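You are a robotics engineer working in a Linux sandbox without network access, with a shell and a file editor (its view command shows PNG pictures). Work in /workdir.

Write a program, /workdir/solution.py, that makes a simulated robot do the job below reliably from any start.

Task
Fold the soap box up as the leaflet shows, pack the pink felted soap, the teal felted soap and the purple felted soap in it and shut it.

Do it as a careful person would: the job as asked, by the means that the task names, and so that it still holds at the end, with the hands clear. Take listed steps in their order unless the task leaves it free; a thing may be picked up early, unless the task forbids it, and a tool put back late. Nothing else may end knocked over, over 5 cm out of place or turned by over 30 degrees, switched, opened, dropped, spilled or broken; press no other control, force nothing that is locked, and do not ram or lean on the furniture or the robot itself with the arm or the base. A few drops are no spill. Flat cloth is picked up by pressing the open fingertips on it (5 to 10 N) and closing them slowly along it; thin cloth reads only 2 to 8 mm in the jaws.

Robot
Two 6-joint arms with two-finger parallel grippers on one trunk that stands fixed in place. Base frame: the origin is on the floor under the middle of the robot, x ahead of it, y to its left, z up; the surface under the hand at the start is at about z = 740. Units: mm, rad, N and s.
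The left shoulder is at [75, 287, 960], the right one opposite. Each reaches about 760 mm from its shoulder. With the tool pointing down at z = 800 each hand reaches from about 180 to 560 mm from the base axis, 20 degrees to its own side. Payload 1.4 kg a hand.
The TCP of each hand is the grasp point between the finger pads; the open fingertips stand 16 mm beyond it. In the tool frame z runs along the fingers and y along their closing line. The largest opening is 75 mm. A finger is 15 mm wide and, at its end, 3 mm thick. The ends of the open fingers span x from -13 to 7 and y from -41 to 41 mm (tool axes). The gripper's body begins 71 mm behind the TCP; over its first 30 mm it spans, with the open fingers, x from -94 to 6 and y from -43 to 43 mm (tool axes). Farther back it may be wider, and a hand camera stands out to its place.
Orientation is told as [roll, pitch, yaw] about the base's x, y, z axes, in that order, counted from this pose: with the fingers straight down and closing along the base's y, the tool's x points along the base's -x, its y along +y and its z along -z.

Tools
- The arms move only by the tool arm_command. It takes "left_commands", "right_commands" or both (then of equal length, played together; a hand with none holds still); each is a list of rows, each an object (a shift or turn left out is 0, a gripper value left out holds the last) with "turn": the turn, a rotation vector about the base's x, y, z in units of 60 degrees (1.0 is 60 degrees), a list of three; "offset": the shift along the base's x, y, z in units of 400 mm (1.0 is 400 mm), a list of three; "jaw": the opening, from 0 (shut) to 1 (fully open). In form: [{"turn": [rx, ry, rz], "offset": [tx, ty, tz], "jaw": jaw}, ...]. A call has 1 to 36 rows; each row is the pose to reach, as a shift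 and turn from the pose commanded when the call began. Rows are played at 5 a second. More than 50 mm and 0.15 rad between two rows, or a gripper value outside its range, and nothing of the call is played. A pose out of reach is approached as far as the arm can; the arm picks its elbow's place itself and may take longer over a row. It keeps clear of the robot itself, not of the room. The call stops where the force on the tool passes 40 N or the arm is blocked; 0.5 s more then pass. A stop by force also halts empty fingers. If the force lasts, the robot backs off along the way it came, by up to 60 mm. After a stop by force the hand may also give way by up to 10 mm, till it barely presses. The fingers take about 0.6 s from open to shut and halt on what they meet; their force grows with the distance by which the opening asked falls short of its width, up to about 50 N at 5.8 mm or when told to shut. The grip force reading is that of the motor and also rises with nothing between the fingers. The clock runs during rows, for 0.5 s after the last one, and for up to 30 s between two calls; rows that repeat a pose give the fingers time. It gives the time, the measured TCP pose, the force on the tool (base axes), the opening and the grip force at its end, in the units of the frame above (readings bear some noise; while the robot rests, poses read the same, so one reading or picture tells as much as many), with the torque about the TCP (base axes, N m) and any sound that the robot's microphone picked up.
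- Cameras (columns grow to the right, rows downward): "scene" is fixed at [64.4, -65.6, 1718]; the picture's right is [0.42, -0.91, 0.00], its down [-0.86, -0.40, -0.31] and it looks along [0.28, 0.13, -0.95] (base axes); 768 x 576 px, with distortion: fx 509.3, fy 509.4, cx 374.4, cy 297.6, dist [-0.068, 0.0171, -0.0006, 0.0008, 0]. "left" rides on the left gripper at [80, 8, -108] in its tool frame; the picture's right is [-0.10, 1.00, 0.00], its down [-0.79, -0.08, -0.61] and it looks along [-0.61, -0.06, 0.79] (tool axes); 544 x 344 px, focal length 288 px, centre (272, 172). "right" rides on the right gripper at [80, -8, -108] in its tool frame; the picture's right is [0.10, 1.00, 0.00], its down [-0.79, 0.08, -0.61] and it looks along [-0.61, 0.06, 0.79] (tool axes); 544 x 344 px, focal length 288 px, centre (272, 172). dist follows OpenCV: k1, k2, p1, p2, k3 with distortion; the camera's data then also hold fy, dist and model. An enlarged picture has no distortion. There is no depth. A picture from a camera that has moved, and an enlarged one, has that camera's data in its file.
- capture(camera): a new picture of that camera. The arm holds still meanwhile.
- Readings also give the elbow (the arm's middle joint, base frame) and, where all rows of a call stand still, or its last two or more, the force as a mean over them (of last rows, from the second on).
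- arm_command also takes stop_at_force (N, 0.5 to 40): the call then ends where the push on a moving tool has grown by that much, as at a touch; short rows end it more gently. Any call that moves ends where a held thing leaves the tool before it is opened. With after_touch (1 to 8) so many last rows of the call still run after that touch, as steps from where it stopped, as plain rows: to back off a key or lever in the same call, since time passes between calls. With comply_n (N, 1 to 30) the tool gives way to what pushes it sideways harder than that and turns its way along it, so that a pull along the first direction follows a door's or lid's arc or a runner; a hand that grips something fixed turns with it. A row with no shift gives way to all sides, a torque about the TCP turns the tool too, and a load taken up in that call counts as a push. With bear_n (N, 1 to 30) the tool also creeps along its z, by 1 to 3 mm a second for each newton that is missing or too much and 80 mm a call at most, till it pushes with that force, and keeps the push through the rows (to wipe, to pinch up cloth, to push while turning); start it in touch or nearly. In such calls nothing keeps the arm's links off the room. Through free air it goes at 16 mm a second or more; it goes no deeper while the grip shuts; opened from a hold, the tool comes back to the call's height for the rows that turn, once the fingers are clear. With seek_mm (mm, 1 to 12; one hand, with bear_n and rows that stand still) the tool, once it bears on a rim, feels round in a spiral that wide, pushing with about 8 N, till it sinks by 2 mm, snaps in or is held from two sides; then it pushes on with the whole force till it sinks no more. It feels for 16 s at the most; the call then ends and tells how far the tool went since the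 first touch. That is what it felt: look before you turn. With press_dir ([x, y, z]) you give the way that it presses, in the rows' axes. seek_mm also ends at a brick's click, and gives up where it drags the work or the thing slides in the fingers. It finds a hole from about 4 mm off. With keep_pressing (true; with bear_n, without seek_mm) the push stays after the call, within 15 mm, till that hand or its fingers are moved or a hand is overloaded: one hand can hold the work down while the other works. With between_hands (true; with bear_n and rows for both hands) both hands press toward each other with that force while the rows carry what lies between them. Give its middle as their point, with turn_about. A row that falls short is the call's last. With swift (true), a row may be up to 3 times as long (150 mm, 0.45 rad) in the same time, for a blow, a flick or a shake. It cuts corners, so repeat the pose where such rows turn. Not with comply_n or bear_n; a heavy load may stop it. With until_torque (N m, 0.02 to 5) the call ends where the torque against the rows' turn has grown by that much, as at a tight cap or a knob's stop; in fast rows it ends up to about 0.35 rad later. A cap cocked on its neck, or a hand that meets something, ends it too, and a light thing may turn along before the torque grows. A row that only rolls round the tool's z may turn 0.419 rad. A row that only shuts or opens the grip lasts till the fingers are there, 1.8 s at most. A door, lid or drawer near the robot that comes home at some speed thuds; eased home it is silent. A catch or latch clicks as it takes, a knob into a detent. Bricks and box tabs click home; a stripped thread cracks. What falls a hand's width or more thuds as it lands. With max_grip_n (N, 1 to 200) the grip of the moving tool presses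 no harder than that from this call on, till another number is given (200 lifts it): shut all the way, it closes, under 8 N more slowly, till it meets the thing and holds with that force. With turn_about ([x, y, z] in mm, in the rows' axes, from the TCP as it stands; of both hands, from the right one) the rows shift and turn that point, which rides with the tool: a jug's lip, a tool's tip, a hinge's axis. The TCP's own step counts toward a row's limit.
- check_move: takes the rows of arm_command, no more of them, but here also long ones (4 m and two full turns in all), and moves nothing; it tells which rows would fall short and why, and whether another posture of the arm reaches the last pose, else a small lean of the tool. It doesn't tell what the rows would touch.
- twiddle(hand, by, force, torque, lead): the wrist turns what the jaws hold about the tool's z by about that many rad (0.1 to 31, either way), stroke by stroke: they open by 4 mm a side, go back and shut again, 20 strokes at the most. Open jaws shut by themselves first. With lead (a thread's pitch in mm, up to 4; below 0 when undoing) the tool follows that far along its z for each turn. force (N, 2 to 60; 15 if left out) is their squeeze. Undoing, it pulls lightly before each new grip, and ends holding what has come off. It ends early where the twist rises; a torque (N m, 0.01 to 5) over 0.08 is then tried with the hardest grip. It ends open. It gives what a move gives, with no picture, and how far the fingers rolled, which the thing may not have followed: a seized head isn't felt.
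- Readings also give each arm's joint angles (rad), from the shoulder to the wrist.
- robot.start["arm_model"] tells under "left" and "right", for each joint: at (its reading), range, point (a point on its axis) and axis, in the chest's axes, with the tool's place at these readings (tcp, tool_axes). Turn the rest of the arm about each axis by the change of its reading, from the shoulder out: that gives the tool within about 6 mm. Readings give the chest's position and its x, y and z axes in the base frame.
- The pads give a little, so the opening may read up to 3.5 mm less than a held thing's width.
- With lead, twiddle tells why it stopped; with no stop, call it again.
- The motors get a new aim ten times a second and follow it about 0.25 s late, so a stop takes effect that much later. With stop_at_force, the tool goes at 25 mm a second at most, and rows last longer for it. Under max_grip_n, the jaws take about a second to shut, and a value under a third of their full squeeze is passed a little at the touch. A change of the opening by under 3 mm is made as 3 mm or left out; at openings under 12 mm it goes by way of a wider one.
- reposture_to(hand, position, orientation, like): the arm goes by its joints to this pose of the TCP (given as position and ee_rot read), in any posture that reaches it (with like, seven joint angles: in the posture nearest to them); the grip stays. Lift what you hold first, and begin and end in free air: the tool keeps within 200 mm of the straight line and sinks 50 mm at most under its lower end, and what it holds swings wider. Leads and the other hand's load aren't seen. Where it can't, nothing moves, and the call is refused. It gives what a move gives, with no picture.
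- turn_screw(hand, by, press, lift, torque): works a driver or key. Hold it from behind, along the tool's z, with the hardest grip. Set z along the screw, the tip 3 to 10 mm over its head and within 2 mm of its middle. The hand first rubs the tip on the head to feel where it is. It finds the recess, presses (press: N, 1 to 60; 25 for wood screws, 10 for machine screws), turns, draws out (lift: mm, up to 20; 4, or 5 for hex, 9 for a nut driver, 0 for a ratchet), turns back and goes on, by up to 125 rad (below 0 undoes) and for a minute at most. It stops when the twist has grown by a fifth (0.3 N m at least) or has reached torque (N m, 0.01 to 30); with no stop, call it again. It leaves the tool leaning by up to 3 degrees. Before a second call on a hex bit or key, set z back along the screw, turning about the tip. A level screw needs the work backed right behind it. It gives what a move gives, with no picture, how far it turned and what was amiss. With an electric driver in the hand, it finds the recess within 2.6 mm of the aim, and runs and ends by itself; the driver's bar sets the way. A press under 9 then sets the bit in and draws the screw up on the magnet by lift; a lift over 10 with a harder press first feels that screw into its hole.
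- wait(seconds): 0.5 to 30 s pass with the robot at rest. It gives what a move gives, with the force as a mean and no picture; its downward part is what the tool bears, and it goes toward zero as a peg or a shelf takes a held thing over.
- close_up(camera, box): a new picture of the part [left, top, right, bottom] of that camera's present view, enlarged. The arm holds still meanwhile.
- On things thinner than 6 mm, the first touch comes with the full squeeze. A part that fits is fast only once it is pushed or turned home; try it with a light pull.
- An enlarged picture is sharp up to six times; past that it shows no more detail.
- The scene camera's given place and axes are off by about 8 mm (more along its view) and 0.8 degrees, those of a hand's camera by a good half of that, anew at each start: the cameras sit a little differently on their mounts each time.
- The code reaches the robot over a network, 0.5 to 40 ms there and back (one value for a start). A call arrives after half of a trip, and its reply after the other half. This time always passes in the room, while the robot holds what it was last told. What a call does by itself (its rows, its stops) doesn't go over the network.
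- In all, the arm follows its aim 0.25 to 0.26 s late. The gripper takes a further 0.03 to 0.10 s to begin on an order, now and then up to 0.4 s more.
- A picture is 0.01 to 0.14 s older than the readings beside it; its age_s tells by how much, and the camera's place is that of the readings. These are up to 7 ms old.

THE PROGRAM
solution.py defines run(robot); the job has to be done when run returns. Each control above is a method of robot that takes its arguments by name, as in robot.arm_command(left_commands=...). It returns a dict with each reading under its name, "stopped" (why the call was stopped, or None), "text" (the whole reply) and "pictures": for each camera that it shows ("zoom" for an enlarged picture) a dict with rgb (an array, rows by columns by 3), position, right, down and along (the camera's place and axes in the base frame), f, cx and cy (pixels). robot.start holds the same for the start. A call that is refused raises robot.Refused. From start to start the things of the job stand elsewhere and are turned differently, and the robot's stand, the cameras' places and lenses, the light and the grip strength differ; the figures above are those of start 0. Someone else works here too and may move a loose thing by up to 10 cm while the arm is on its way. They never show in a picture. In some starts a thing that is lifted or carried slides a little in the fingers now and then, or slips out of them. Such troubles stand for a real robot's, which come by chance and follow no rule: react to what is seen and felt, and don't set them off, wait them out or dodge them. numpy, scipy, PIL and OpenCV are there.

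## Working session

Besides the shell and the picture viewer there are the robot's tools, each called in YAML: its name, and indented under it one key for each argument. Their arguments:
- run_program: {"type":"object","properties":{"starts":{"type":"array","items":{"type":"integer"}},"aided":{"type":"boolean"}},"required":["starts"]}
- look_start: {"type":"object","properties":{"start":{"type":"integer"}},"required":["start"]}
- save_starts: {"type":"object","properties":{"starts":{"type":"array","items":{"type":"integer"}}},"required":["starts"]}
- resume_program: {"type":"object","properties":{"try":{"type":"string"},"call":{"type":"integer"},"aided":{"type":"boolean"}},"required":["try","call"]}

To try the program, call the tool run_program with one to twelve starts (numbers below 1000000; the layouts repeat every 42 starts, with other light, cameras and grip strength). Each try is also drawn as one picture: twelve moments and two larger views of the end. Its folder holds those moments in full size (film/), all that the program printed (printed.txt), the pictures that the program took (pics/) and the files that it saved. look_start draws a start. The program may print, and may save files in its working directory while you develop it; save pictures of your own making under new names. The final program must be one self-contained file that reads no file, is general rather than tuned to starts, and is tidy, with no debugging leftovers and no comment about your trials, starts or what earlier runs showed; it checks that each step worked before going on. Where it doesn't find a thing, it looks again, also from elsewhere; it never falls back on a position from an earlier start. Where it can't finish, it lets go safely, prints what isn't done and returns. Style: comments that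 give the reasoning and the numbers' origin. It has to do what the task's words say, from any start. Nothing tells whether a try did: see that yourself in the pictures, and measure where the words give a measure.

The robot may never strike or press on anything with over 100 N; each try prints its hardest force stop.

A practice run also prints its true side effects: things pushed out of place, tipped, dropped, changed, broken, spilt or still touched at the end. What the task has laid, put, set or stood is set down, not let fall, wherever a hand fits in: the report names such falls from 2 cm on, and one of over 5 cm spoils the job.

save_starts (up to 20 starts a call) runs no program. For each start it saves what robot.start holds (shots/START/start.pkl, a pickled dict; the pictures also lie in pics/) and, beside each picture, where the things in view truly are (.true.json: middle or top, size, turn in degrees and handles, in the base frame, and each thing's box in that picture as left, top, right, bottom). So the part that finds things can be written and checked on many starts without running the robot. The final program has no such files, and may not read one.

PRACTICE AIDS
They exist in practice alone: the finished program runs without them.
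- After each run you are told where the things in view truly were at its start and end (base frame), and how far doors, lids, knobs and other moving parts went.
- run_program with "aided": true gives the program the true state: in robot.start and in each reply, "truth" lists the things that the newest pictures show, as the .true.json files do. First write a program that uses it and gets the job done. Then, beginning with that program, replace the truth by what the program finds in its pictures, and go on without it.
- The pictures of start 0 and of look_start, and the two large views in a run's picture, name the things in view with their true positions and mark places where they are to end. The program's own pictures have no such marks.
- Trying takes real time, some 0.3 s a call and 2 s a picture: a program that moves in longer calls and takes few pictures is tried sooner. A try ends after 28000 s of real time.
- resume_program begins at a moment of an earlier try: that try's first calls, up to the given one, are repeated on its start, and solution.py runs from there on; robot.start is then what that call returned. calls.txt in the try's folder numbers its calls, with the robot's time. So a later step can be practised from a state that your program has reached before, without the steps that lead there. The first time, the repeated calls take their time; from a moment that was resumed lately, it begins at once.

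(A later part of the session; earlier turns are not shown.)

View /workdir/o1.png

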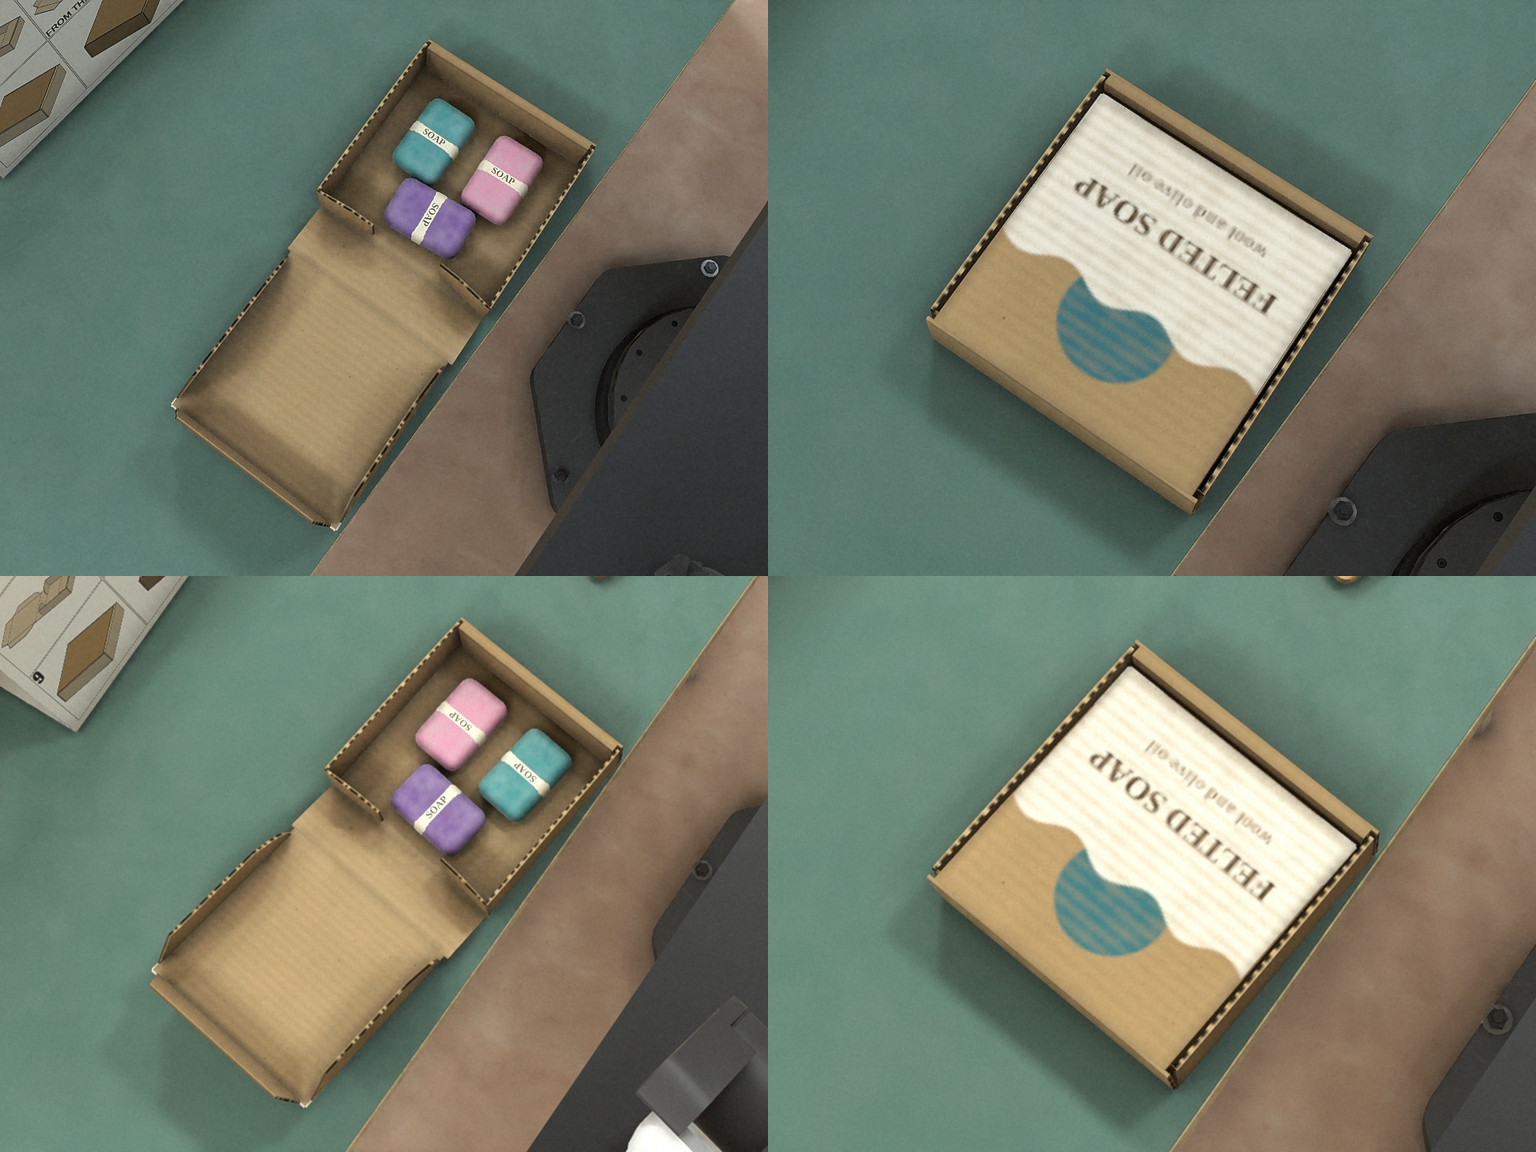

